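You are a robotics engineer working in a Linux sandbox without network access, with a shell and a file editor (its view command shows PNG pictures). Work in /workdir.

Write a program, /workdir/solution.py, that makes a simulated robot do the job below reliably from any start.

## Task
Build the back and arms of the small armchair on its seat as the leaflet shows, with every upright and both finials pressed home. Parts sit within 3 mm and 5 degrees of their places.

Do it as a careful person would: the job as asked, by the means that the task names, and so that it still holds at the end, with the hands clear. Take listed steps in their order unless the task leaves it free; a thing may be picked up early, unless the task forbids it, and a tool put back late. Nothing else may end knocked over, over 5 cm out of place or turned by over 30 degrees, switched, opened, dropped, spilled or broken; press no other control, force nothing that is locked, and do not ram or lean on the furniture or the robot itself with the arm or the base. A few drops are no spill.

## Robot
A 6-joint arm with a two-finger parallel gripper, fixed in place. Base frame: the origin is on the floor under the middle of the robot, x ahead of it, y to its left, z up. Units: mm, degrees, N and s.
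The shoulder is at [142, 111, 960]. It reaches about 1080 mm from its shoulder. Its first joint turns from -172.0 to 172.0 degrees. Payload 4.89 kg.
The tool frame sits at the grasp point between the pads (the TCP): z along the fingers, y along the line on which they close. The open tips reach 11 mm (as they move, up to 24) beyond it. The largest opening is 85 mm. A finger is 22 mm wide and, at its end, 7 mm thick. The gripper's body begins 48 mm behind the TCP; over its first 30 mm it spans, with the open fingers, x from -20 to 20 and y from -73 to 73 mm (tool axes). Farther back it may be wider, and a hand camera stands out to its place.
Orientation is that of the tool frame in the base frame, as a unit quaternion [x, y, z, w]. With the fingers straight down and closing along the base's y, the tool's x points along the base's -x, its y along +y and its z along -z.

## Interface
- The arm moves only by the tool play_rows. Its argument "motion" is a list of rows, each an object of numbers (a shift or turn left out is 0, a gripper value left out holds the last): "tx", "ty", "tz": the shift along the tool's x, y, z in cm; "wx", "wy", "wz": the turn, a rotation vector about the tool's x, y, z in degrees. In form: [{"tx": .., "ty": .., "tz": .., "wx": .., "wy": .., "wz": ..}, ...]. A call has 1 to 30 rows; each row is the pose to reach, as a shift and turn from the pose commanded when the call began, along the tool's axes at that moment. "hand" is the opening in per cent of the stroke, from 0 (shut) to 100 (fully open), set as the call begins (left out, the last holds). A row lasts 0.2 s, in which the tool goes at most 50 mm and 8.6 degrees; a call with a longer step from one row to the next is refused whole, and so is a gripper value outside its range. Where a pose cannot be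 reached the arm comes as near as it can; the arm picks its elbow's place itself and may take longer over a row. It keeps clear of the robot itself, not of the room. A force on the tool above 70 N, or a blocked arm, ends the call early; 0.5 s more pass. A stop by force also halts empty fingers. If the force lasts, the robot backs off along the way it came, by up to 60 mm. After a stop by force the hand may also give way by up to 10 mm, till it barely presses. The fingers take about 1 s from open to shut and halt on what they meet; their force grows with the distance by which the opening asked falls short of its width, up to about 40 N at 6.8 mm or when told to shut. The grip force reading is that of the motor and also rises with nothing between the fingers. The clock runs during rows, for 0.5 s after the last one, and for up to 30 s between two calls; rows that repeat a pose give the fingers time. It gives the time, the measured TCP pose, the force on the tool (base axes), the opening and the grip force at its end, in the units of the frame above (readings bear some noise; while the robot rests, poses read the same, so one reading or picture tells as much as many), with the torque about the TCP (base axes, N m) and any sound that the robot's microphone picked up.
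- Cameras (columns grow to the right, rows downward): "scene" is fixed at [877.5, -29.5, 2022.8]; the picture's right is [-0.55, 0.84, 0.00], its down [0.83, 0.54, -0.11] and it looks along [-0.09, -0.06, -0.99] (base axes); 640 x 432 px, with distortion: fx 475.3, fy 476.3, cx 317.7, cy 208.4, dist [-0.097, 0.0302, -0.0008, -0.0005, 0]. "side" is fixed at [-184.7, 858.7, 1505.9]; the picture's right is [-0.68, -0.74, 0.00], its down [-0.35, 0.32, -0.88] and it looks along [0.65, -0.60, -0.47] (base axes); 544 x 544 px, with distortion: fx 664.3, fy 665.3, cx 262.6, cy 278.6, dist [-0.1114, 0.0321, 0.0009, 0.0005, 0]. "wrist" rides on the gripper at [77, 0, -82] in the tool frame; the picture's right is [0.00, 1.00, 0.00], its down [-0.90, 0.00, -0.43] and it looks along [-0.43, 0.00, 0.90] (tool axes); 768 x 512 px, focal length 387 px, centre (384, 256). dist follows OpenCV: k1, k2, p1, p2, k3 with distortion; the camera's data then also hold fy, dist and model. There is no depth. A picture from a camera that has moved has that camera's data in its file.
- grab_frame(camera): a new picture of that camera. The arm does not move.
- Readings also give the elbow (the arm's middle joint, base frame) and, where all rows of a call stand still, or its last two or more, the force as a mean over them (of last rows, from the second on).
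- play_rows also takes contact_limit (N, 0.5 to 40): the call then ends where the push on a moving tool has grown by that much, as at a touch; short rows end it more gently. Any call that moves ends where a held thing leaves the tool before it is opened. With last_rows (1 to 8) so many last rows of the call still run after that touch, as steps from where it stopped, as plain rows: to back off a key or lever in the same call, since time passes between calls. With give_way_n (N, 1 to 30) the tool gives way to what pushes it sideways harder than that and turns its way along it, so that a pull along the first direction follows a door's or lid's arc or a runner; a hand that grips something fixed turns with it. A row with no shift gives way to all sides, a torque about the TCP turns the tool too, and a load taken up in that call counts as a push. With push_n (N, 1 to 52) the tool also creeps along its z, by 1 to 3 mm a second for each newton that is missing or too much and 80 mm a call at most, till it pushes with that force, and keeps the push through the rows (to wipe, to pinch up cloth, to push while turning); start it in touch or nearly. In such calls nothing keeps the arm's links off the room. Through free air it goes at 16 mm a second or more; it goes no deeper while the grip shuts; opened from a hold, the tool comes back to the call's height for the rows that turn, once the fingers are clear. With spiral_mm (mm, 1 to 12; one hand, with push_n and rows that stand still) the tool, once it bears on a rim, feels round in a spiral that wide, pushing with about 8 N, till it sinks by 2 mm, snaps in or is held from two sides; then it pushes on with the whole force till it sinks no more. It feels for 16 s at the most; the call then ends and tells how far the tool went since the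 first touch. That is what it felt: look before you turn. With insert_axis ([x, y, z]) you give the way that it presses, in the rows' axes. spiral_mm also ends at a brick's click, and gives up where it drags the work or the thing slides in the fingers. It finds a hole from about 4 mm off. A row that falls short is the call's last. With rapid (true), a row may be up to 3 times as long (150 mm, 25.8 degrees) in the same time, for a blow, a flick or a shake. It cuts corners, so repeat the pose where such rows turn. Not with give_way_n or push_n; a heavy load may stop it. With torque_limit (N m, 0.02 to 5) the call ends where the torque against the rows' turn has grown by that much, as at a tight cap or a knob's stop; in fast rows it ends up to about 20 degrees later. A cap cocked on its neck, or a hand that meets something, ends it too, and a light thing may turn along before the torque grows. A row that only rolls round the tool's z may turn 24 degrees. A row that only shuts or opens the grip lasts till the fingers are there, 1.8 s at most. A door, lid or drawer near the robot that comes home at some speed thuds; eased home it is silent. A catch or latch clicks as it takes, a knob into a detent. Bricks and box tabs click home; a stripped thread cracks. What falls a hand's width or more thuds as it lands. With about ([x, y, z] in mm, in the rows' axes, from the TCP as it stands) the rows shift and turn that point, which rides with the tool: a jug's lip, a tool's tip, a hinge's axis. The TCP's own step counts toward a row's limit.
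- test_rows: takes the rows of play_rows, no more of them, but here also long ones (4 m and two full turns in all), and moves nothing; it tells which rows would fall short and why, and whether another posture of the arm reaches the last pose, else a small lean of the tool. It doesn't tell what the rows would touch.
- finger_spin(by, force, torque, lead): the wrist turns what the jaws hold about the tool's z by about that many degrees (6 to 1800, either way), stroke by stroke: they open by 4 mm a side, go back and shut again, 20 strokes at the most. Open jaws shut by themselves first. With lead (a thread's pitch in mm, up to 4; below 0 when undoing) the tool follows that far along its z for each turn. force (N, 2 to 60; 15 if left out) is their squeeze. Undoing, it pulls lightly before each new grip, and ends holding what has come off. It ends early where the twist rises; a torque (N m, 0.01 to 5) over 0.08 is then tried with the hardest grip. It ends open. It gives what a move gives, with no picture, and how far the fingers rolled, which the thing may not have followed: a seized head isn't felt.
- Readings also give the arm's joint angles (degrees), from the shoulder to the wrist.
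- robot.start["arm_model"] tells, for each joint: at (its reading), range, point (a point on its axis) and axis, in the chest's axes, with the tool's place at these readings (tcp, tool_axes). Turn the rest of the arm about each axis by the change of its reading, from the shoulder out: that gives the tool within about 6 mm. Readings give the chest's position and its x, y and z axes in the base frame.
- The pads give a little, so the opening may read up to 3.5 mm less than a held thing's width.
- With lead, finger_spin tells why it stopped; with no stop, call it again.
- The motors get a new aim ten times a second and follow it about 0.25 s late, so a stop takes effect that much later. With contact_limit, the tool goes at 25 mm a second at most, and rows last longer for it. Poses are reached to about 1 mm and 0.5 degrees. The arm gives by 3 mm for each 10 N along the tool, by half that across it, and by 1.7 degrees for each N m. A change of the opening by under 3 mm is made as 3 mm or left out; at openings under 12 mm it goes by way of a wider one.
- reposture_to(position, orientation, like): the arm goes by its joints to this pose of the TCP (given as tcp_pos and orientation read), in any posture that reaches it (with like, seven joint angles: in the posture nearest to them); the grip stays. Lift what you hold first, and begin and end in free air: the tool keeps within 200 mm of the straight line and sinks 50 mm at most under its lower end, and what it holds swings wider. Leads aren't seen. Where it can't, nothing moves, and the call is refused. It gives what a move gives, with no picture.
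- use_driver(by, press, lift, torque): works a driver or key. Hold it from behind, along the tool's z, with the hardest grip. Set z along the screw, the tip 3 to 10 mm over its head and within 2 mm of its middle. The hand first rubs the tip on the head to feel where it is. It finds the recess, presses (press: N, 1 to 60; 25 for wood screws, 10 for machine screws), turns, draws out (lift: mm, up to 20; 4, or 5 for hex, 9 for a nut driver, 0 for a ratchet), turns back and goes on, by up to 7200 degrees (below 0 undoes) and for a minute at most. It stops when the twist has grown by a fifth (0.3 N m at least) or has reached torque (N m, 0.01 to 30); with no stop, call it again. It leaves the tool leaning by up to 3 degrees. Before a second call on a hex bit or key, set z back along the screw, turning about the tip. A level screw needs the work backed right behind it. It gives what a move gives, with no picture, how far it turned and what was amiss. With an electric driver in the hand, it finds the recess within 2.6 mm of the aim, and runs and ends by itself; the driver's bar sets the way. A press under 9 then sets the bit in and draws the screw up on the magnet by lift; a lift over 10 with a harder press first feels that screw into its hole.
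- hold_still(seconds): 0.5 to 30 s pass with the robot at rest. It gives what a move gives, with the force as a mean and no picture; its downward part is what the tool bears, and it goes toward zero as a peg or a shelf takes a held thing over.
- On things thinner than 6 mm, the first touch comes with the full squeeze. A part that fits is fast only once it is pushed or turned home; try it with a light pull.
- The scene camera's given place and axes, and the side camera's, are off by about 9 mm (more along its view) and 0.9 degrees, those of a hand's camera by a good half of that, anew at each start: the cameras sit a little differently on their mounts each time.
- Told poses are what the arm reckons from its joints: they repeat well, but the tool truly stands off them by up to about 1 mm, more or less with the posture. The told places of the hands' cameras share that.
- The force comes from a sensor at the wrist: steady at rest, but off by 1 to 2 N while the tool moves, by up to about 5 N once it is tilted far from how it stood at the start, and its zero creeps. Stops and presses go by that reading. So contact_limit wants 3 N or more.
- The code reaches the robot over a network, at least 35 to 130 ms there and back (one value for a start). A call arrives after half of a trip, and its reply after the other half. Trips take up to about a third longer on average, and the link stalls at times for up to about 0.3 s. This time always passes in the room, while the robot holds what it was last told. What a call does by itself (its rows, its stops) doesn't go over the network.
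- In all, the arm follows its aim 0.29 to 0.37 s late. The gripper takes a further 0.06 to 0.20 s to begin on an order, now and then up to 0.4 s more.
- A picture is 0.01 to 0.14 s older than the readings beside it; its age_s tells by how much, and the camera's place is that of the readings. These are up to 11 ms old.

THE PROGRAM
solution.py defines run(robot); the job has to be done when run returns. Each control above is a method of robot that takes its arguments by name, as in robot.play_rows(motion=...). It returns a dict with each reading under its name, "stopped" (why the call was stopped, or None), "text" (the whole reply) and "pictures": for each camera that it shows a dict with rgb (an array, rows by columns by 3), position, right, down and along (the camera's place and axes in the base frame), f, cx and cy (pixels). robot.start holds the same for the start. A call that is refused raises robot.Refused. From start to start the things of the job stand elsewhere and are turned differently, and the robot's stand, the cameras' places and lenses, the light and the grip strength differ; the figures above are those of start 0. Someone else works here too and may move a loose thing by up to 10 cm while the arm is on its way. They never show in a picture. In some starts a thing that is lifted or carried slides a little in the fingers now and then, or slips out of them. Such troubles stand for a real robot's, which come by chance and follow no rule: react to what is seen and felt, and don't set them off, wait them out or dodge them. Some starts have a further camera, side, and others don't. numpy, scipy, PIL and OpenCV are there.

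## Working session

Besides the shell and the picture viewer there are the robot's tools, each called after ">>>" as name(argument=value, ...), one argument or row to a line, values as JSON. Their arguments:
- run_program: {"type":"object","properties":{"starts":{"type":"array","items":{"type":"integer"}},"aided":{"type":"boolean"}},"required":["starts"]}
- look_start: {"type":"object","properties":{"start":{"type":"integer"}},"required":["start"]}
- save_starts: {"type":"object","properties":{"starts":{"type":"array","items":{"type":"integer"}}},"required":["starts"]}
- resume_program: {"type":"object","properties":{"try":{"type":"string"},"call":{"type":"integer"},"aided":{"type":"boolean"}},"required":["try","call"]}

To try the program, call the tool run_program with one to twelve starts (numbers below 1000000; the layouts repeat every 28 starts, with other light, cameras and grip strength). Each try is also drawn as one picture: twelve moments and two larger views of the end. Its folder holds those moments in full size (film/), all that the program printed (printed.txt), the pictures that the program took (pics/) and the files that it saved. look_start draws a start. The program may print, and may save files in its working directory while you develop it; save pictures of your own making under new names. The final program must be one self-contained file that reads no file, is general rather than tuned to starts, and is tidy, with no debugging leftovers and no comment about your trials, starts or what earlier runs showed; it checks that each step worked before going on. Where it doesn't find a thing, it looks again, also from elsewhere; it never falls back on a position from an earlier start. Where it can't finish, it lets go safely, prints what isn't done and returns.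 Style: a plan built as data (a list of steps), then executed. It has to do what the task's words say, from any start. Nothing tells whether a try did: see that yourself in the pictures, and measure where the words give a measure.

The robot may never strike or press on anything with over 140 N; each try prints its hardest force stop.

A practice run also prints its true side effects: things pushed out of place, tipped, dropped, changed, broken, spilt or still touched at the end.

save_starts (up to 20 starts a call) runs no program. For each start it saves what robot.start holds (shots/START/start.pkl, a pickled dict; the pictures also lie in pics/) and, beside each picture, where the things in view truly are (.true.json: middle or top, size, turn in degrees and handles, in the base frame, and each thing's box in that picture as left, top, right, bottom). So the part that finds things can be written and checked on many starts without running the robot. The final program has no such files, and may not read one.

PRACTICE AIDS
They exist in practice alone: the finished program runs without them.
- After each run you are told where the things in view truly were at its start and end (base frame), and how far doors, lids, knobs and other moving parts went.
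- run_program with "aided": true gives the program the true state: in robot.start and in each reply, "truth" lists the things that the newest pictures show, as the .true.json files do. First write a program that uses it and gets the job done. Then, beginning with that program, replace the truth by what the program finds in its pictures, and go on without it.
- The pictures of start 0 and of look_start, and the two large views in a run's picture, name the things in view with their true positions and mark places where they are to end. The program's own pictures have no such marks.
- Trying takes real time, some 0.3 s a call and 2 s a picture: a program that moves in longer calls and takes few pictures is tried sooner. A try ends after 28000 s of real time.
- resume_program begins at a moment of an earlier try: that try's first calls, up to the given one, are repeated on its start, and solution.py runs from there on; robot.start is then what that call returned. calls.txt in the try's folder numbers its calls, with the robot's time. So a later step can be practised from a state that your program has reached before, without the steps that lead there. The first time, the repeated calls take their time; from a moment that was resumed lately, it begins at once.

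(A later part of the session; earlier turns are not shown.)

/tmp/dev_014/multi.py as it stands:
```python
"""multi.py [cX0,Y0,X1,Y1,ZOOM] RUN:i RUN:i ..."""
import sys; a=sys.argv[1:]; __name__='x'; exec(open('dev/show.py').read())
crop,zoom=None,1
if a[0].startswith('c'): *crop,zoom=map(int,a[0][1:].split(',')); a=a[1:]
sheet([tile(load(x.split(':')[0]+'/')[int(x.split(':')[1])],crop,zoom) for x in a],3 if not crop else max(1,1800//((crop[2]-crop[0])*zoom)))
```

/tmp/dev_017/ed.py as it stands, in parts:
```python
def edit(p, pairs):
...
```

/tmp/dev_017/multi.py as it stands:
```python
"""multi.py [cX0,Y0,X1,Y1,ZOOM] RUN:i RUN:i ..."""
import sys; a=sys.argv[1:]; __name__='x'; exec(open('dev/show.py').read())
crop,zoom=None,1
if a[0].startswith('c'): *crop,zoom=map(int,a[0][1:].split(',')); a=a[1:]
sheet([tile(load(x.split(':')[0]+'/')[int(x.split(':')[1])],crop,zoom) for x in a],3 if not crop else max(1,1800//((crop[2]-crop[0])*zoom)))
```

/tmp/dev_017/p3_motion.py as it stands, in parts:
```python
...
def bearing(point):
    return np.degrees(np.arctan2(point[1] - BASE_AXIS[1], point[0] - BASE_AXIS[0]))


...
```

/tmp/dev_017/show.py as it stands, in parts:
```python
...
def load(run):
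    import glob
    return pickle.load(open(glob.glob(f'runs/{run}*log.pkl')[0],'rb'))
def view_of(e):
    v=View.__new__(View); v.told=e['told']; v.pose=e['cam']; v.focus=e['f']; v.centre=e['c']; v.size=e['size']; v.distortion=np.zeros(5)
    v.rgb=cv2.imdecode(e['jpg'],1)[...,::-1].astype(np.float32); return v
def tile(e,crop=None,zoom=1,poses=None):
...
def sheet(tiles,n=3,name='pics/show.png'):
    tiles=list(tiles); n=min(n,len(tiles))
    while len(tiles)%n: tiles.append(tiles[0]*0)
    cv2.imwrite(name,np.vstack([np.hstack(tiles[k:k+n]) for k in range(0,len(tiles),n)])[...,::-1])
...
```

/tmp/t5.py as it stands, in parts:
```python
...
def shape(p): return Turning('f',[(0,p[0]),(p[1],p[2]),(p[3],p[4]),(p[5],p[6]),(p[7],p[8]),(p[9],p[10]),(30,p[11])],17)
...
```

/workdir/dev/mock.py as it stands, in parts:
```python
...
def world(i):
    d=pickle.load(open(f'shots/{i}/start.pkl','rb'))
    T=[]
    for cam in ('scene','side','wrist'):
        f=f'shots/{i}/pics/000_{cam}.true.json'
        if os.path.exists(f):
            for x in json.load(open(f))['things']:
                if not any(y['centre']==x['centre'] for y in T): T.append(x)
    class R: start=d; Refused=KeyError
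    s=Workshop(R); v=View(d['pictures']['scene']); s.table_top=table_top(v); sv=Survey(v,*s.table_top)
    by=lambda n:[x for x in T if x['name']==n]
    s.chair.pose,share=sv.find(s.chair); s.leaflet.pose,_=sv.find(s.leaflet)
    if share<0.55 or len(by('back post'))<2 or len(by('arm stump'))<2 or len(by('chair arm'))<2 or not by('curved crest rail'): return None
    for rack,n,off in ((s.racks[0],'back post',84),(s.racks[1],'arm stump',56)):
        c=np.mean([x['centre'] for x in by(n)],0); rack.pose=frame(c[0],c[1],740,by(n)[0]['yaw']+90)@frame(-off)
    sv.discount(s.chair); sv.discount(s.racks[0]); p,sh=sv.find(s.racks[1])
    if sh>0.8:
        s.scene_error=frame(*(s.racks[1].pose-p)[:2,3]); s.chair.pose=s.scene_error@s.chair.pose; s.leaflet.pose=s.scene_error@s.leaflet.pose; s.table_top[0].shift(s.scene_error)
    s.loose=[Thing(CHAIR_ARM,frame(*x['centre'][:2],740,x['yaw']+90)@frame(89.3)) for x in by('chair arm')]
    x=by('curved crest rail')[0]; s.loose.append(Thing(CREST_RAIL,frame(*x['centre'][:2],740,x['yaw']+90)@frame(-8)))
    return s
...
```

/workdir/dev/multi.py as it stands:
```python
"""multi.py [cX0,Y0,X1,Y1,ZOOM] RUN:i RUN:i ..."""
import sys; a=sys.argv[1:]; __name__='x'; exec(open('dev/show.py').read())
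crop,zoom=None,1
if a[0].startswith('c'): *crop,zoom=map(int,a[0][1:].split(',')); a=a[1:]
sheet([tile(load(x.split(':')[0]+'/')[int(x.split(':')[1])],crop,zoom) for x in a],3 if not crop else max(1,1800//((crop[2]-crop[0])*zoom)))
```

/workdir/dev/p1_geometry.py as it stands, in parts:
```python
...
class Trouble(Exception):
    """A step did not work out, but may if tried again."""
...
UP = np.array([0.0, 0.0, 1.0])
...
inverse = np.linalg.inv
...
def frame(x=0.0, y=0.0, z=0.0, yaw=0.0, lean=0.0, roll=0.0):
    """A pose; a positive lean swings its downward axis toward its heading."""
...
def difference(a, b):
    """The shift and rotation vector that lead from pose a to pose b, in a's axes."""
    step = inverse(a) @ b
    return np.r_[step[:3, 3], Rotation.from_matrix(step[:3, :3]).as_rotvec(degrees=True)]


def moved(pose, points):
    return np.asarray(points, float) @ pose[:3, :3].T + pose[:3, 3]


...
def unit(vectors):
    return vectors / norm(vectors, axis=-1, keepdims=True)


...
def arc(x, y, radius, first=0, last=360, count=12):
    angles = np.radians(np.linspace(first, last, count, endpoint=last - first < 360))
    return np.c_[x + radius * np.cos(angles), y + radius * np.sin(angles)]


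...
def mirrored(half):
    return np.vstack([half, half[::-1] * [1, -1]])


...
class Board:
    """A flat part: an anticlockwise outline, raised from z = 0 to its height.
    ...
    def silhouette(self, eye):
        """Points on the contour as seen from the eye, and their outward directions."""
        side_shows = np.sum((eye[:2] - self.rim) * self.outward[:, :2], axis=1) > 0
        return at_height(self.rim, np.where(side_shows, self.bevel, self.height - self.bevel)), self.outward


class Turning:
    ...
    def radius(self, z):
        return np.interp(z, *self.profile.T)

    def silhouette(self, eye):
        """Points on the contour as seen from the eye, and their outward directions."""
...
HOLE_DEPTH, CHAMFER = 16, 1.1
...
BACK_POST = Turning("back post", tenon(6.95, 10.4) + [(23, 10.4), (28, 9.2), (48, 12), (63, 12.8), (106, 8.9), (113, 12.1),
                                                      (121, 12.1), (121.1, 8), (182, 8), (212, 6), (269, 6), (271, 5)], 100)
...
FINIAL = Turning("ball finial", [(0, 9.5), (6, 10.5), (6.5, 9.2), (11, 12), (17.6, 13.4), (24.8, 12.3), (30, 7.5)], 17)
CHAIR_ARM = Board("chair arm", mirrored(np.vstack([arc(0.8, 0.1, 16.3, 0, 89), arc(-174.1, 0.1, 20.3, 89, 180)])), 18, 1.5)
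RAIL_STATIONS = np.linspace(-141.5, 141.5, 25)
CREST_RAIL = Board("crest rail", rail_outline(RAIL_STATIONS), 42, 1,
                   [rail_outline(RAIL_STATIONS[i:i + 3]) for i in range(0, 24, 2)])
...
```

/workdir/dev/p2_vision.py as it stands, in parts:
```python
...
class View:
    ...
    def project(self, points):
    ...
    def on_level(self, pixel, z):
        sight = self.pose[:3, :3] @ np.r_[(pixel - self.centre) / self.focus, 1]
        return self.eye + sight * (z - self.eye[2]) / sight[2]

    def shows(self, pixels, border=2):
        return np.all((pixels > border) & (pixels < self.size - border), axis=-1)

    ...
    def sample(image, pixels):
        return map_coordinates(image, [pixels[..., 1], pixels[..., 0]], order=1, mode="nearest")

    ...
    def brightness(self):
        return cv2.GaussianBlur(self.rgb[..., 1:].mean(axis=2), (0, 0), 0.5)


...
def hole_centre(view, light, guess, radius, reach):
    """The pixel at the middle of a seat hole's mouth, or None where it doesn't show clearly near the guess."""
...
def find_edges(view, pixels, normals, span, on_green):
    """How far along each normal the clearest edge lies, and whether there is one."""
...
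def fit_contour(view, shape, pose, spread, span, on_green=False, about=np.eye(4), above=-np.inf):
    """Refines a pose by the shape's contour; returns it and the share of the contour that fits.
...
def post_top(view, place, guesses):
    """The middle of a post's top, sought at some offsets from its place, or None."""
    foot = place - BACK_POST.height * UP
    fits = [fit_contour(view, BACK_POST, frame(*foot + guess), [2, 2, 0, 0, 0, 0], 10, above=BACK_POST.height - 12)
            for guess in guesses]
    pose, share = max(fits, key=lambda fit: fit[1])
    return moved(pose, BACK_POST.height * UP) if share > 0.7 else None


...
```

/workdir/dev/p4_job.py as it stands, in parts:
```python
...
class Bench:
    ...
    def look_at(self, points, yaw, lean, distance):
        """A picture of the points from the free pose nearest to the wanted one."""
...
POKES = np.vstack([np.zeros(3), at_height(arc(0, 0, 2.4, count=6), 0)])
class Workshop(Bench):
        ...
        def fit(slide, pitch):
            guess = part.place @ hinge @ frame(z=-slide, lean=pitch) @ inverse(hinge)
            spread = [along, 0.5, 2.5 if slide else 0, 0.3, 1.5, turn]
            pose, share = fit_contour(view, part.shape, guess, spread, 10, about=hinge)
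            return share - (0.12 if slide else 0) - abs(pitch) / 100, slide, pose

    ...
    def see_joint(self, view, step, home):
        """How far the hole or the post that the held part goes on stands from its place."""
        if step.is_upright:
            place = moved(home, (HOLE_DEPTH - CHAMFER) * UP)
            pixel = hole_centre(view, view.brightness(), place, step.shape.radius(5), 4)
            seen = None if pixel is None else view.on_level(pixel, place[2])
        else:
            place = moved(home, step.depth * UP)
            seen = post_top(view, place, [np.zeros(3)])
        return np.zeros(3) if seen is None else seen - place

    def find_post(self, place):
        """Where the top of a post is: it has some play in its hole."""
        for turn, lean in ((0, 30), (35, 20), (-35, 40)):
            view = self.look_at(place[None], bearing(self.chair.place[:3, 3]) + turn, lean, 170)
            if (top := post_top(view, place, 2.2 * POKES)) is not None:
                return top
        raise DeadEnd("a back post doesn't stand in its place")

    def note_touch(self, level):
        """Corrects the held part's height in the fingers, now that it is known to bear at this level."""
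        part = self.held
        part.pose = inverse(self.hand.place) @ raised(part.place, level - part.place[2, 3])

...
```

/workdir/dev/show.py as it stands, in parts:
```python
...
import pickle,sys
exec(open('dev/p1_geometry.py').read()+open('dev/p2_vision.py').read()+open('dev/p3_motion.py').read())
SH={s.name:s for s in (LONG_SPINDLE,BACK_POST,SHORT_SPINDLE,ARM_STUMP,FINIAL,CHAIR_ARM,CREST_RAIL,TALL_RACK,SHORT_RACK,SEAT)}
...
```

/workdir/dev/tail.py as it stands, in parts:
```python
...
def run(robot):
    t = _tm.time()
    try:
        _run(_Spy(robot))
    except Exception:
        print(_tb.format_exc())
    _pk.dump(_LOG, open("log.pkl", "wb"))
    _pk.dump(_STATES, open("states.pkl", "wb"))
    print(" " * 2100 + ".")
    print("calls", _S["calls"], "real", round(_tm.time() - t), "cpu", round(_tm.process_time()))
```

View /workdir/pics/show.png

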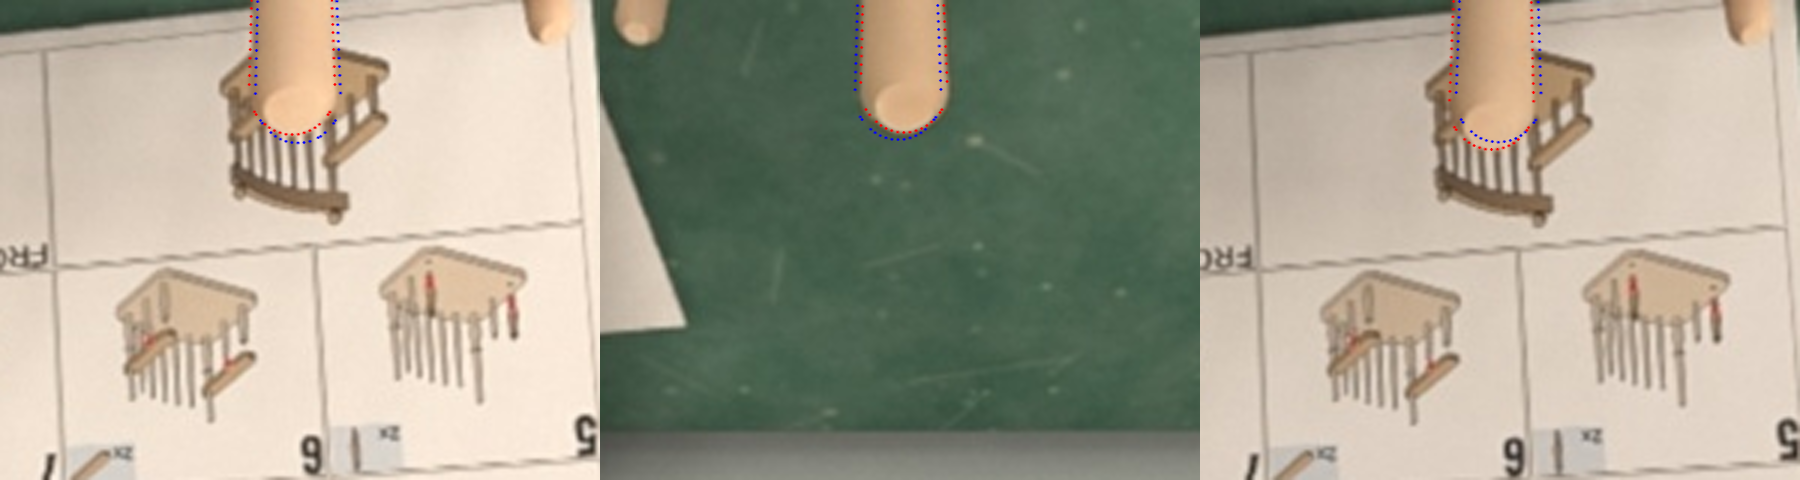

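```bash
cd /workdir; python dev/multi.py 018_start19:3 018_start19:10 017_start16:48; grep -h "in_hand.*chair arm" runs/017_*/printed.txt | sed -E 's/.*moved//' | cut -c1-110
```

```text
 [-0.3 -0.2 -0.3  0.   0.1  0.1] share 0.85 yaw -0.0 true-fit [ 1.8  1.6 -0.5] yaw -90.0 tilt 0
 [-0.1 -0.3 -1.   0.   0.4  0. ] share 0.80 yaw 0.0 true-fit [1.6 1.2 0.2] yaw -90.0 tilt 0
 [-0.2 -0.1 -1.3  0.   0.7  0.1] share 0.90 yaw -0.5 true-fit [ 1.8  0.9 -0.8] yaw -90.0 tilt 0
 [-0.5 -0.2 -1.5 -0.   0.7  0. ] share 0.81 yaw -0.2 true-fit [2.3 1.7 0. ] yaw -90.0 tilt 0
 [-0.2  0.3 -0.2 -0.   0.1 -0.1] share 0.87 yaw 0.0 true-fit [ 1.6 -0.6 -0.4] yaw -90.0 tilt 0
 [-0.2  0.4 -0.4 -0.   0.2 -0.1] share 0.73 yaw 0.1 true-fit [ 0.9 -0.9 -0.9] yaw -90.0 tilt 0
 [ 0.2  0.5 -0.1  0.   0.1 -0.2] share 0.73 yaw 0.2 true-fit [ 0.4 -0.4  0.2] yaw -90.0 tilt 0
 [ -0.9   0.4 -13.4  -0.    0.3  -0.1] share 0.88 yaw -0.5 true-fit [-0.  -0.1 -0. ] yaw -90.0 tilt 1
 [-0.   0.3 -0.4 -0.   0.2 -0.1] share 0.82 yaw -0.1 true-fit [-0.5 -0.   0.5] yaw -90.0 tilt 1
 [-0.  -0.3 -1.1 -0.   0.5  0.1] share 0.84 yaw 0.1 true-fit [2.  0.9 0. ] yaw -90.0 tilt 1
 [-0.7 -0.1 -6.2 -0.   2.9 -0. ] share 0.80 yaw -0.5 true-fit [ 1.4 -0.3  1.8] yaw -91.0 tilt 0
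 [ 0.5 -0.3  1.8 -0.  -0.8  0.1] share 0.80 yaw 0.1 true-fit [1.1 0.7 1.1] yaw -90.0 tilt 3
 [-0.5  0.  -4.3 -0.   2.  -0. ] share 0.77 yaw -0.0 true-fit [ 1.2 -0.2  0.9] yaw -90.0 tilt 0
 [ 0.   0.   1.4  0.  -0.6 -0. ] share 0.79 yaw 0.0 true-fit [ 1.2  0.1 -0.7] yaw -90.0 tilt 0
 [ 0.3  0.   0.3 -0.  -0.1 -0.1] share 0.78 yaw 0.1 true-fit [2.1 0.3 0.2] yaw -90.0 tilt 1
 [-0.5  0.2  5.  -0.  -2.3 -0. ] share 0.82 yaw -0.0 true-fit [ 1.4 -0.2 -1. ] yaw -90.0 tilt 0
 [-0.1  0.7 -0.2  0.   0.1 -0.1] share 0.87 yaw -0.3 true-fit [ 0.6 -1.  -0.3] yaw -90.0 tilt 0
 [-1.1  0.1 -6.8  0.   3.2 -0. ] share 0.66 yaw 0.3 true-fit [1.4 0.  1.5] yaw -90.0 tilt 0
 [ 0.2  0.1 -0.5  0.   0.2 -0. ] share 0.70 yaw -0.0 true-fit [ 1.7  0.2 -0.3] yaw -90.0 tilt 0
 [-1.2  0.  -2.9 -0.   1.3  0. ] share 0.82 yaw -0.2 true-fit [ 1.9 -0.1 -1.5] yaw -90.0 tilt 2
 [ 0.4  0.1 -0.   0.   0.  -0. ] share 0.84 yaw 0.2 true-fit [1.2 1.2 0.6] yaw -90.0 tilt 0
 [-0.3  0.   0.1 -0.  -0.  -0.1] share 0.84 yaw 0.0 true-fit [ 0.6  1.1 -0.1] yaw -90.0 tilt 0
 [-0.4  0.1 -4.1  0.   1.9 -0.1] share 0.82 yaw -0.2 true-fit [ 0.9 -0.5  1.1] yaw -90.0 tilt 0
 [ 0.2 -0.  -0.1 -0.   0.  -0. ] share 0.79 yaw 0.1 true-fit [0.9 0.  0.1] yaw -90.0 tilt 0
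 [ 0.2  0.4  5.5  0.  -2.5 -0.3] share 0.69 yaw -0.1 true-fit [ 1.4 -0.6 -2.4] yaw -90.0 tilt 0
 [-0.8  0.3 -0.3  0.   0.1 -0.2] share 0.80 yaw 0.1 true-fit [ 1.7 -1.4  0.1] yaw -90.0 tilt 0
```

View /workdir/pics/show.png

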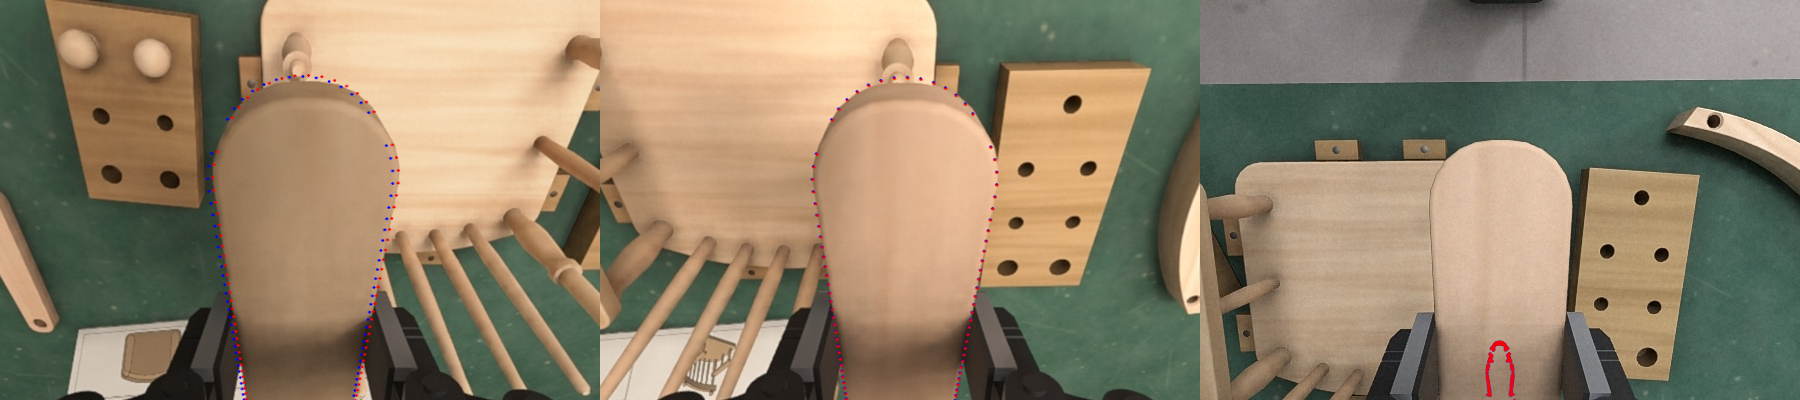

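```bash
cd /workdir; cat > /tmp/d1.py <<'P'
__name__='x'; exec(open('dev/show.py').read())
np.set_printoptions(suppress=True,linewidth=200,precision=1)
e=load('018_start19/')[10]; v=view_of(e); pose=e['out']; shape=CHAIR_ARM
eye=moved(inverse(pose),v.eye); print(eye)
points,outward=shape.silhouette(eye)
pixels, along, away = (v.project(moved(pose, points + 0.1 * step)) for step in (0, unit(np.cross(outward, points - eye)), outward))
normals = unit(along - pixels)[:, ::-1] * [1, -1]
normals *= np.sign(np.sum(normals * (away - pixels), axis=1))[:, None]
o,c=find_edges(v,pixels,normals,10,False); s=v.shows(pixels,4)
print(np.c_[points,o,c][s][::2].T)
sheet([tile(e,(270,50,500,220),4)])
P
python /tmp/d1.py
```

```text
[-212.8   -2.    95.2]
[[-148.6 -154.6 -160.6 -166.6 -172.6 -178.5 -184.1 -188.8 -192.2 -194.1 -194.2 -192.7 -189.5 -185.  -179.5 -173.5 -167.5 -161.6 -155.6 -149.6]
 [  19.8   20.    20.1   20.2   20.4   19.9   17.7   14.     9.1    3.5   -2.5   -8.3  -13.3  -17.2  -19.7  -20.4  -20.3  -20.1  -20.   -19.8]
 [  16.5   16.5   16.5   16.5   16.5   16.5   16.5    1.5    1.5    1.5    1.5    1.5    1.5    1.5   16.5   16.5   16.5   16.5   16.5   16.5]
 [  -0.1   -0.5   -0.3   -0.1   -0.4    1.3    3.5    2.    -0.5   -3.7   -4.3   -1.7    0.     0.9    0.9   -0.1   -0.2    0.    -0.9   -1.5]
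 [   1.     1.     1.     1.     1.     1.     1.     1.     1.     1.     1.     1.     1.     1.     1.     1.     1.     1.     1.     1. ]]
```

View /workdir/pics/show.png

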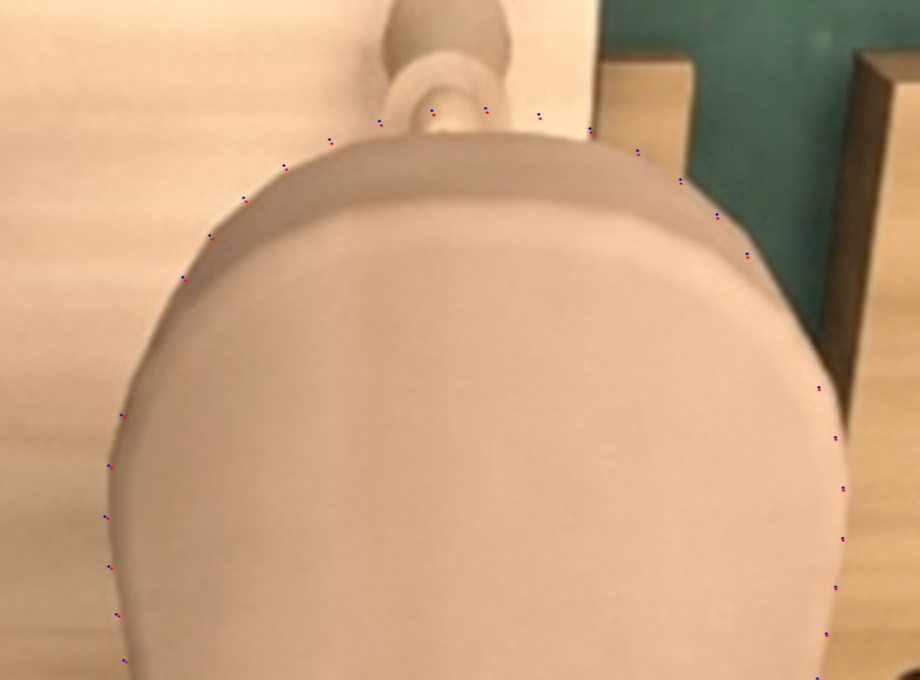

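```bash
cd /workdir; cat > /tmp/d2.py <<'P'
__name__='x'; exec(open('dev/show.py').read())
import glob
np.set_printoptions(suppress=True,linewidth=200,precision=2)
E=[e for f in glob.glob('runs/01[78]_*/log.pkl') for e in pickle.load(open(f,'rb')) if e['shape']=='chair arm' and e['share']>0.7]
H=[e for e in E if 'in_hand' in e['who']][:14]; T=[e for e in E if e['who'].startswith(('confirm','locate'))][::7]
print(len(H),len(T))
V={id(e):view_of(e) for e in H+T}
def mk(tip,r,rear,rr,bev=1.5):
    return Board("chair arm", mirrored(np.vstack([arc(rear-rr, 16.4-rr, rr, 0, 89), arc(tip+r, 20.45-r, r, 89, 180)])), 18, bev)
def score(sh):
    a=[fit_contour(V[id(e)],sh,e['out'],[2,.5,0,.3,1.5,.3],6,about=frame(-125,0,13)) for e in H]
    b=[fit_contour(V[id(e)],sh,e['out'],[2,2,0,0,0,1],4,True) for e in T]
    return np.array([np.mean([x[1] for x in a]),np.mean([x[1] for x in b]),np.mean([difference(e['out'],x[0])[0] for e,x in zip(H,a)]),np.mean([difference(e['out'],x[0])[0] for e,x in zip(T,b)])])
print('old',score(CHAIR_ARM))
for p in [(-193.3,17.5,17.1,16.3),(-193.3,16.5,17.1,16.3),(-193.3,15.5,17.1,16.3),(-193.3,16.5,16.3,14),(-193.3,16.5,16,13),(-193,16,16,13),(-193.3,16.5,16.3,14,2.2),(-193.3,16.5,16.3,14,0.8)]:
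    print(p,score(mk(*p)))
e=[e for e in T if e['who'].startswith('locate')][1]; c=V[id(e)].project(moved(e['out'],[0,0,9])).astype(int)
e2=[e for e in T if e['who'].startswith('locate')][3]; c2=V[id(e2)].project(moved(e2['out'],[0,0,9])).astype(int)
sheet([tile(e,(c[0]-35,c[1]-35,c[0]+35,c[1]+35),8),tile(e2,(c2[0]-35,c2[1]-35,c2[0]+35,c2[1]+35),8)])
P
python /tmp/d2.py
```

```text
14 13
old [ 0.79  0.9  -0.06  0.03]
(-193.3, 17.5, 17.1, 16.3) [ 0.97  0.92  0.21 -0.08]
(-193.3, 16.5, 17.1, 16.3) [0.83 0.92 0.72 0.26]
(-193.3, 15.5, 17.1, 16.3) [0.75 0.89 0.99 0.61]
(-193.3, 16.5, 16.3, 14) [0.83 0.92 0.68 0.16]
(-193.3, 16.5, 16, 13) [0.84 0.92 0.72 0.19]
(-193, 16, 16, 13) [0.81 0.9  0.66 0.13]
(-193.3, 16.5, 16.3, 14, 2.2) [0.81 0.92 0.53 0.19]
(-193.3, 16.5, 16.3, 14, 0.8) [0.83 0.92 0.77 0.26]
```

View /workdir/pics/show.png

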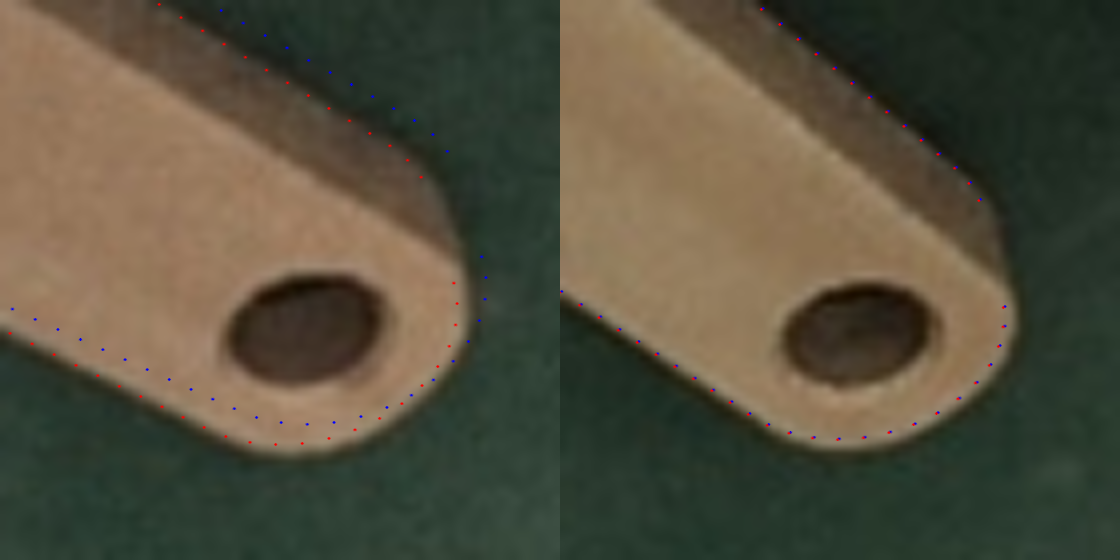

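```bash
cd /workdir; cat > /tmp/d3.py <<'P'
exec(open('/tmp/d2.py').read().split("print('old'")[0].replace("[::7]","[::3]"))
def hole(sh,E,origin,z,rad):
    out=[]
    for e in E:
        v=V[id(e)]; p,s=fit_contour(v,sh,e['out'],[2,2,0,0,0,1],4,True)
        g=moved(p,[*origin,z]); px=hole_centre(v,v.brightness(),g,rad,4)
        if px is not None: out.append(np.r_[moved(inverse(p),v.on_level(px,g[2]))[:2]-origin,s])
    out=np.array(out); return len(out),np.median(out,0),out.std(0)
for p in [(-193.3,17.5,17.1,16.3),(-193.3,17.5,17.1,15),(-193.3,17.5,17.1,14),(-193.3,17.5,16.6,14),(-193.3,18,17.1,15)]:
    print(p,score(mk(*p)),hole(mk(*p),T,(0,0),17,8.9))
R=[e for f in glob.glob('runs/01[78]_*/log.pkl') for e in pickle.load(open(f,'rb')) if e['shape']=='crest rail' and e['share']>0.9 and e['who'].startswith(('confirm','locate'))]
V.update({id(e):view_of(e) for e in R})
for y in (-120,120): print(y,hole(CREST_RAIL,R,(0,y),41,6.9))
P
python /tmp/d3.py
```

```text
14 30
(-193.3, 17.5, 17.1, 16.3) [ 0.97  0.92  0.21 -0.05] (1, array([0.03, 0.32, 0.9 ]), array([0., 0., 0.]))
(-193.3, 17.5, 17.1, 15) [ 0.97  0.94  0.2  -0.09] (1, array([0.27, 0.34, 0.91]), array([0., 0., 0.]))
(-193.3, 17.5, 17.1, 14) [ 0.98  0.94  0.21 -0.15] (1, array([0.4 , 0.39, 0.9 ]), array([0., 0., 0.]))
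(-193.3, 17.5, 16.6, 14) [ 0.97  0.93  0.21 -0.07] (1, array([0.17, 0.46, 0.87]), array([0., 0., 0.]))
(-193.3, 18, 17.1, 15) [ 0.97  0.93  0.06 -0.2 ] (1, array([0.45, 0.3 , 0.89]), array([0., 0., 0.]))
-120 (3, array([0.77, 0.15, 0.97]), array([0.17, 0.11, 0.02]))
120 (6, array([ 0.44, -0.35,  0.95]), array([0.55, 0.5 , 0.03]))
```

```bash
cd /workdir; cat > /tmp/d4.py <<'P'
exec(open('/tmp/d2.py').read().split("print('old'")[0].replace("[::7]","[::2]"))
def hole(sh,E,origin,z):
    out=[]
    for e in E:
        v=V[id(e)]; p,s=fit_contour(v,sh,e['out'],[2,2,0,0,0,1],4,True)
        g=np.arange(-12,12.01,0.2); X,Y=np.meshgrid(g,g); P=np.stack([X+origin[0],Y+origin[1],X*0+z],-1)
        px=v.project(moved(p,P))
        if not v.shows(px).all(): continue
        im=v.sample(v.brightness(),px); R=np.hypot(X,Y); gr=np.median(im[(R>rr+1)&(R<rr+2.5)])
        m=((im<0.72*gr)&(R<rr+2)).astype(np.uint8)
        if m.sum()<500: continue
        h=cv2.convexHull(np.c_[X[m>0],Y[m>0]].astype(np.float32)); M=cv2.moments(h)
        out.append([M['m10']/M['m00'],M['m01']/M['m00'],np.sqrt(M['m00']/np.pi)])
    out=np.array(out); return len(out),np.median(out,0),out.std(0)
rr=9
for p in [(-193.3,17.5,17.1,14.5)]:
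    for z in (18,17,16): print(p,z,hole(mk(*p),T,(0,0),z))
R=[e for f in glob.glob('runs/01[78]_*/log.pkl') for e in pickle.load(open(f,'rb')) if e['shape']=='crest rail' and e['share']>0.9 and e['who'].startswith(('confirm','locate'))]
V.update({id(e):view_of(e) for e in R}); rr=7
for y in (-120,120):
    for z in (42,41): print(y,z,hole(CREST_RAIL,R,(0,y),z))
P
python /tmp/d4.py
```

```text
14 45
(-193.3, 17.5, 17.1, 14.5) 18 (34, array([0.02, 1.12, 8.44]), array([0.42, 0.85, 0.11]))
(-193.3, 17.5, 17.1, 14.5) 17 (34, array([0.64, 0.58, 8.44]), array([0.31, 0.48, 0.1 ]))
(-193.3, 17.5, 17.1, 14.5) 16 (34, array([1.26, 0.07, 8.43]), array([0.46, 0.19, 0.1 ]))
-120 42 (44, array([0.36, 0.58, 6.99]), array([0.6 , 0.83, 0.37]))
-120 41 (44, array([0.24, 0.27, 6.7 ]), array([0.59, 0.68, 0.31]))
120 42 (48, array([ 0.61, -0.68,  6.77]), array([0.62, 0.88, 0.38]))
120 41 (48, array([ 0.25, -0.55,  6.7 ]), array([0.61, 0.67, 0.25]))
```

```bash
cd /workdir; python - <<'P'
import sys; sys.path.insert(0,'dev')
from ed import edit
edit('dev/p1_geometry.py',[('arc(0.8, 0.1, 16.3, 0, 89), arc(-174.1, 0.1, 20.3, 89, 180)','arc(1.6, 1.9, 14.5, 0, 89), arc(-176.8, 3, 17.5, 89, 180)')])
edit('dev/p2_vision.py',[('''    """The middle of a post's top, sought at some offsets from its place, or None."""''','''    """The share of a post's top that fits, sought at some offsets from its place, and that top's middle."""'''),
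('''    return moved(pose, BACK_POST.height * UP) if share > 0.7 else None''','''    return share, moved(pose, BACK_POST.height * UP)''')])
edit('dev/p4_job.py',[(('''        if step.is_upright:
            place = moved(home''','    def note_touch'),'''        if step.is_upright:
            place = moved(home, (HOLE_DEPTH - CHAMFER) * UP)
            pixel = hole_centre(view, view.brightness(), place, step.shape.radius(5), 4)
            return np.zeros(3) if pixel is None else view.on_level(pixel, place[2]) - place
        place = moved(home, step.depth * UP)
        share, top = post_top(view, place, [np.zeros(3)])
        return (top - place) * (share > 0.7)

    def find_post(self, place):
        """Where the top of a post is: it has some play in its hole."""
        best = (0, place)
        for turn, lean in ((0, 30), (35, 20), (-35, 40)):
            view = self.look_at(place[None], bearing(self.chair.place[:3, 3]) + turn, lean, 170)
            best = max(best, post_top(view, place, 2.2 * POKES), key=lambda fit: fit[0])
            if best[0] > 0.9:
                break
        if best[0] < 0.7:
            raise Trouble("a back post doesn't show in its place")
        return best[1]

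''')])
edit('dev/tail.py',[('    print(" " * 2100 + ".")\n','    print(("." + " " * 700 + "\\n") * 3, end="")\n')])
P
dev/build.sh tail; python -c "import solution"
```

```text
(no output)
```

>>> run_program(
  starts=[0,19,20,21,23,24,25,26,27,1,2,11],
  aided=true,
)

```text
start 0: the program ran to its end; ended at 1273 s after 543 calls; force stops 0; side effects: armchair crest on the floor; picture: runs/019_start0/film.png
truly, at the start (base frame, mm): chair arm middle [840.0, -426.0, 749.0], turned -90.0 degrees; chair arm middle [857.0, -582.0, 749.0], turned -28.0 degrees; curved crest rail middle [788.0, 427.0, 761.0], turned 154.0 degrees; back post middle [856.0, 288.0, 883.0], turned -83.0 degrees; back post middle [863.0, 232.0, 883.0], turned -83.0 degrees; long spindle middle [801.0, 281.0, 863.0], turned -83.0 degrees; long spindle middle [807.0, 225.0, 863.0], turned -83.0 degrees; long spindle middle [745.0, 275.0, 863.0], turned -83.0 degrees; long spindle middle [751.0, 219.0, 863.0], turned -83.0 degrees; long spindle middle [693.0, 240.0, 863.0], turned -83.0 degrees; arm stump middle [846.0, -279.0, 814.0], turned -96.0 degrees; arm stump middle [840.0, -335.0, 814.0], turned -96.0 degrees; short spindle middle [790.0, -274.0, 814.0], turned -96.0 degrees; short spindle middle [784.0, -330.0, 814.0], turned -96.0 degrees; ball finial middle [734.0, -268.0, 791.0], turned -96.0 degrees; ball finial middle [729.0, -324.0, 791.0], turned -96.0 degrees
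truly, at the end (base frame, mm): chair arm middle [810.0, -171.0, 876.0], turned -90.0 degrees; chair arm middle [809.0, 70.0, 876.0], turned -90.0 degrees; curved crest rail middle [597.0, 45.0, 21.0], turned 113.0 degrees; back post middle [898.0, 70.0, 882.0], turned -139.0 degrees; back post middle [898.0, -170.0, 882.0], turned -107.0 degrees; long spindle middle [914.0, 26.0, 861.0], turned -108.0 degrees; long spindle middle [914.0, -126.0, 861.0], turned -98.0 degrees; long spindle middle [921.0, -12.0, 861.0], turned -111.0 degrees; long spindle middle [921.0, -88.0, 861.0], turned -32.0 degrees; long spindle middle [924.0, -50.0, 861.0], turned -107.0 degrees; arm stump middle [732.0, -170.0, 812.0], turned -91.0 degrees; arm stump middle [732.0, 70.0, 812.0], turned -67.0 degrees; short spindle middle [815.0, -170.0, 812.0], turned -88.0 degrees; short spindle middle [815.0, 70.0, 812.0], turned -66.0 degrees; ball finial middle [734.0, -268.0, 791.0], turned -96.0 degrees; ball finial middle [729.0, -324.0, 791.0], turned -96.0 degrees
0.02]
finger_gap: 14.3
finger_force: 0.1
joint angles: [38.7, -19.0, 0.0, 107.6, 88.1, 90.2, -4.3]
elbow
[537] TROUBLE a move was refused (row 1 steps farther than a row can; nothing moved) in play<glide<travel<overviews
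Stopped, as a move was refused (row 1 steps farther than a row can; nothing moved). Not done: put on crest rail, press on finial, press on finial.
.                                                                                                                                                                                                                                                                                                                                                                                                                                                                                                                                                                                                                                                                                                                            
.                                                                                                                                                                                                                                                                                                                                                                                                                                                                                                                                                                                                                                                                                                                            
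.                                                                                                                                                                                                                                                                                                                                                                                                                                                                                                                                                                                                                                                                                                                            
calls 538 real 925 cpu 58

start 19: the program ran to its end; ended at 502 s after 191 calls; force stops 0; side effects: none; picture: runs/019_start19/film.png
truly, at the start (base frame, mm): chair arm middle [816.0, -372.0, 749.0], turned -92.0 degrees; chair arm middle [930.0, -464.0, 749.0], turned -91.0 degrees; curved crest rail middle [808.0, 427.0, 761.0], turned -170.0 degrees; back post middle [884.0, 295.0, 883.0], turned -88.0 degrees; back post middle [886.0, 239.0, 883.0], turned -88.0 degrees; long spindle middle [828.0, 294.0, 863.0], turned -88.0 degrees; long spindle middle [830.0, 238.0, 863.0], turned -88.0 degrees; long spindle middle [772.0, 292.0, 863.0], turned -88.0 degrees; long spindle middle [774.0, 236.0, 863.0], turned -88.0 degrees; long spindle middle [717.0, 262.0, 863.0], turned -88.0 degrees; arm stump middle [800.0, -245.0, 814.0], turned -96.0 degrees; arm stump middle [794.0, -301.0, 814.0], turned -96.0 degrees; short spindle middle [745.0, -239.0, 814.0], turned -96.0 degrees; short spindle middle [739.0, -295.0, 814.0], turned -96.0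 degrees; ball finial middle [689.0, -234.0, 791.0], turned -96.0 degrees; ball finial middle [683.0, -289.0, 791.0], turned -96.0 degrees
truly, at the end (base frame, mm): chair arm middle [816.0, -372.0, 749.0], turned -92.0 degrees; chair arm middle [930.0, -464.0, 749.0], turned -91.0 degrees; curved crest rail middle [808.0, 427.0, 761.0], turned -170.0 degrees; back post middle [496.0, 185.0, 869.0], turned 9.0 degrees; back post middle [551.0, 186.0, 883.0], turned 4.0 degrees; long spindle middle [514.0, 123.0, 855.0], turned -6.0 degrees; long spindle middle [568.0, 130.0, 868.0], turned 4.0 degrees; long spindle middle [604.0, 227.0, 788.0], turned -159.0 degrees; long spindle middle [874.0, -40.0, 861.0], turned -39.0 degrees; long spindle middle [876.0, -1.0, 861.0], turned -109.0 degrees; arm stump middle [800.0, -245.0, 814.0], turned -96.0 degrees; arm stump middle [794.0, -301.0, 814.0], turned -96.0 degrees; short spindle middle [745.0, -239.0, 814.0], turned -96.0 degrees; short spindle middle [739.0, -295.0, 814.0], turned -96.0 degrees; ball finial middle [689.0, -234.0, 791.0], turned -96.0 degrees; ball finial middle [683.0, -289.0, 791.0], turned -96.0 degrees
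w -159.0 tilt 113
Stopped, as the long spindle isn't where it was seen. Not done: press in long spindle, press in long spindle, press in long spindle, press in back post, press in back post, press in short spindle, press in short spindle, press in arm stump, press in arm stump, put on chair arm, put on chair arm, put on crest rail, press on finial, press on finial.
.                                                                                                                                                                                                                                                                                                                                                                                                                                                                                                                                                                                                                                                                                                                            
.                                                                                                                                                                                                                                                                                                                                                                                                                                                                                                                                                                                                                                                                                                                            
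.                                                                                                                                                                                                                                                                                                                                                                                                                                                                                                                                                                                                                                                                                                                            
calls 191 real 350 cpu 50

start 20: the program ran to its end; ended at 1281 s after 558 calls; force stops 0; side effects: none; picture: runs/019_start20/film.png
truly, at the start (base frame, mm): chair arm middle [711.0, -374.0, 749.0], turned -91.0 degrees; chair arm middle [651.0, -531.0, 749.0], turned -14.0 degrees; curved crest rail middle [659.0, 469.0, 761.0], turned 27.0 degrees; back post middle [748.0, 279.0, 883.0], turned -87.0 degrees; back post middle [751.0, 223.0, 883.0], turned -87.0 degrees; long spindle middle [692.0, 276.0, 863.0], turned -87.0 degrees; long spindle middle [695.0, 220.0, 863.0], turned -87.0 degrees; long spindle middle [636.0, 274.0, 863.0], turned -87.0 degrees; long spindle middle [639.0, 218.0, 863.0], turned -87.0 degrees; long spindle middle [582.0, 243.0, 863.0], turned -87.0 degrees; arm stump middle [771.0, -216.0, 814.0], turned -78.0 degrees; arm stump middle [782.0, -270.0, 814.0], turned -78.0 degrees; short spindle middle [716.0, -227.0, 814.0], turned -78.0 degrees; short spindle middle [728.0, -282.0, 814.0], turned -78.0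 degrees; ball finial middle [661.0, -239.0, 791.0], turned -78.0 degrees; ball finial middle [673.0, -294.0, 791.0], turned -78.0 degrees
truly, at the end (base frame, mm): chair arm middle [659.0, -121.0, 877.0], turned -90.0 degrees; chair arm middle [658.0, 119.0, 876.0], turned -90.0 degrees; curved crest rail middle [755.0, 0.0, 983.0], turned -90.0 degrees; back post middle [748.0, 119.0, 882.0], turned -149.0 degrees; back post middle [748.0, -121.0, 882.0], turned -70.0 degrees; long spindle middle [763.0, 76.0, 861.0], turned -110.0 degrees; long spindle middle [764.0, -77.0, 861.0], turned -48.0 degrees; long spindle middle [771.0, 37.0, 861.0], turned -119.0 degrees; long spindle middle [771.0, -38.0, 862.0], turned -46.0 degrees; long spindle middle [774.0, -1.0, 861.0], turned -112.0 degrees; arm stump middle [582.0, -121.0, 812.0], turned -94.0 degrees; arm stump middle [582.0, 119.0, 812.0], turned -60.0 degrees; short spindle middle [665.0, -121.0, 813.0], turned -69.0 degrees; short spindle middle [665.0, 119.0, 812.0], turned -44.0 degrees; ball finial middle [748.0, -120.0, 1020.0], turned -25.0 degrees; ball finial middle [748.0, 120.0, 1020.0], turned -41.0 degrees
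ss_in  [ 740.4  118.8 1032. ] F [ 3.7  3.6 18.5] M0.16 gap 26.5 29.7  snap 
[554]    shift<relax<press  [ 741.   119.1 1031.8] F [0.5 2.5 5.8] M0.35 gap 26.5 30.3   
[555]    shift<relax<press  [ 741.2  119.2 1031.8] F [0.5 2.4 4.1] M0.32 gap 26.5 30.2   
[556]    set_gap<let_go<press_in {'hand': 45.9} [ 741.1  119.1 1031.5] F [-0.2  1.5  1.7] M0.24 gap 38.9 0.1   
.                                                                                                                                                                                                                                                                                                                                                                                                                                                                                                                                                                                                                                                                                                                            
.                                                                                                                                                                                                                                                                                                                                                                                                                                                                                                                                                                                                                                                                                                                            
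.                                                                                                                                                                                                                                                                                                                                                                                                                                                                                                                                                                                                                                                                                                                            
calls 558 real 922 cpu 36

start 21: the program ran to its end; ended at 1647 s after 628 calls; force stops 0; side effects: none; picture: runs/019_start21/film.png
truly, at the start (base frame, mm): chair arm middle [777.0, -458.0, 749.0], turned -90.0 degrees; chair arm middle [884.0, -642.0, 749.0], turned 89.0 degrees; curved crest rail middle [888.0, 337.0, 761.0], turned -149.0 degrees; back post middle [951.0, 191.0, 883.0], turned -91.0 degrees; back post middle [950.0, 135.0, 883.0], turned -91.0 degrees; long spindle middle [895.0, 192.0, 863.0], turned -91.0 degrees; long spindle middle [894.0, 136.0, 863.0], turned -91.0 degrees; long spindle middle [839.0, 193.0, 863.0], turned -91.0 degrees; long spindle middle [838.0, 137.0, 863.0], turned -91.0 degrees; long spindle middle [783.0, 166.0, 863.0], turned -91.0 degrees; arm stump middle [873.0, -319.0, 814.0], turned -84.0 degrees; arm stump middle [879.0, -374.0, 814.0], turned -84.0 degrees; short spindle middle [817.0, -324.0, 814.0], turned -84.0 degrees; short spindle middle [823.0, -380.0, 814.0], turned -84.0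 degrees; ball finial middle [762.0, -330.0, 791.0], turned -84.0 degrees; ball finial middle [768.0, -386.0, 791.0], turned -84.0 degrees
truly, at the end (base frame, mm): chair arm middle [808.0, 19.0, 876.0], turned -90.0 degrees; chair arm middle [807.0, -220.0, 876.0], turned -90.0 degrees; curved crest rail middle [904.0, -101.0, 983.0], turned -90.0 degrees; back post middle [897.0, 19.0, 882.0], turned -148.0 degrees; back post middle [897.0, -221.0, 882.0], turned -111.0 degrees; long spindle middle [913.0, -25.0, 861.0], turned -161.0 degrees; long spindle middle [913.0, -177.0, 861.0], turned -52.0 degrees; long spindle middle [921.0, -63.0, 861.0], turned -114.0 degrees; long spindle middle [920.0, -139.0, 861.0], turned -40.0 degrees; long spindle middle [923.0, -101.0, 861.0], turned -142.0 degrees; arm stump middle [731.0, -220.0, 812.0], turned -81.0 degrees; arm stump middle [732.0, 20.0, 812.0], turned -57.0 degrees; short spindle middle [814.0, -220.0, 812.0], turned -77.0 degrees; short spindle middle [815.0, 20.0, 812.0], turned -55.0 degrees; ball finial middle [897.0, -221.0, 1020.0], turned -91.0 degrees; ball finial middle [898.0, 19.0, 1020.0], turned -48.0 degrees
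n  [ 890.6   18.7 1032.5] F [ 3.   0.7 19.1] M0.22 gap 26.9 29.3  snap 
[623]    shift<relax<press  [ 890.7   18.7 1032.6] F [1.9 1.1 8.2] M0.17 gap 26.9 28.6   
[624]    shift<relax<press  [ 890.8   18.7 1032.6] F [-0.6 -0.1  4. ] M0.10 gap 26.9 28.4   
[625]    set_gap<let_go<press_in {'hand': 45.9} [ 890.8   18.3 1031.7] F [-1.1 -0.4  2.1] M0.07 gap 38.9 0.2   
.                                                                                                                                                                                                                                                                                                                                                                                                                                                                                                                                                                                                                                                                                                                            
.                                                                                                                                                                                                                                                                                                                                                                                                                                                                                                                                                                                                                                                                                                                            
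.                                                                                                                                                                                                                                                                                                                                                                                                                                                                                                                                                                                                                                                                                                                            
calls 628 real 1185 cpu 64

start 23: the program ran to its end; ended at 549 s after 221 calls; force stops 0; side effects: none; picture: runs/019_start23/film.png
truly, at the start (base frame, mm): chair arm middle [771.0, -449.0, 749.0], turned -86.0 degrees; chair arm middle [691.0, -575.0, 749.0], turned 111.0 degrees; curved crest rail middle [809.0, 388.0, 761.0], turned -14.0 degrees; back post middle [728.0, 232.0, 883.0], turned -91.0 degrees; back post middle [727.0, 176.0, 883.0], turned -91.0 degrees; long spindle middle [672.0, 233.0, 863.0], turned -91.0 degrees; long spindle middle [671.0, 178.0, 863.0], turned -91.0 degrees; long spindle middle [616.0, 235.0, 863.0], turned -91.0 degrees; long spindle middle [615.0, 179.0, 863.0], turned -91.0 degrees; long spindle middle [559.0, 208.0, 863.0], turned -91.0 degrees; arm stump middle [785.0, -277.0, 814.0], turned -89.0 degrees; arm stump middle [786.0, -333.0, 814.0], turned -89.0 degrees; short spindle middle [729.0, -279.0, 814.0], turned -89.0 degrees; short spindle middle [730.0, -335.0, 814.0], turned -89.0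 degrees; ball finial middle [673.0, -280.0, 791.0], turned -89.0 degrees; ball finial middle [674.0, -336.0, 791.0], turned -89.0 degrees
truly, at the end (base frame, mm): chair arm middle [771.0, -449.0, 749.0], turned -86.0 degrees; chair arm middle [691.0, -575.0, 749.0], turned 111.0 degrees; curved crest rail middle [809.0, 388.0, 761.0], turned -14.0 degrees; back post middle [728.0, 232.0, 883.0], turned -91.0 degrees; back post middle [727.0, 176.0, 883.0], turned -91.0 degrees; long spindle middle [854.0, 22.0, 760.0], turned -90.0 degrees; long spindle middle [763.0, -127.0, 861.0], turned -48.0 degrees; long spindle middle [771.0, -12.0, 861.0], turned -124.0 degrees; long spindle middle [771.0, -88.0, 861.0], turned -47.0 degrees; long spindle middle [774.0, -50.0, 861.0], turned -107.0 degrees; arm stump middle [785.0, -277.0, 814.0], turned -89.0 degrees; arm stump middle [786.0, -333.0, 814.0], turned -89.0 degrees; short spindle middle [729.0, -279.0, 814.0], turned -89.0 degrees; short spindle middle [730.0, -335.0, 814.0], turned -89.0 degrees; ball finial middle [673.0, -280.0, 791.0], turned -89.0 degrees; ball finial middle [674.0, -336.0, 791.0], turned -89.0 degrees
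e 0.00 yaw -173.0 true-fit [ 41.  403.    4.9] yaw -48.0 tilt 0
Stopped, as the long spindle isn't where it was seen. Not done: press in long spindle, press in back post, press in back post, press in short spindle, press in short spindle, press in arm stump, press in arm stump, put on chair arm, put on chair arm, put on crest rail, press on finial, press on finial.
.                                                                                                                                                                                                                                                                                                                                                                                                                                                                                                                                                                                                                                                                                                                            
.                                                                                                                                                                                                                                                                                                                                                                                                                                                                                                                                                                                                                                                                                                                            
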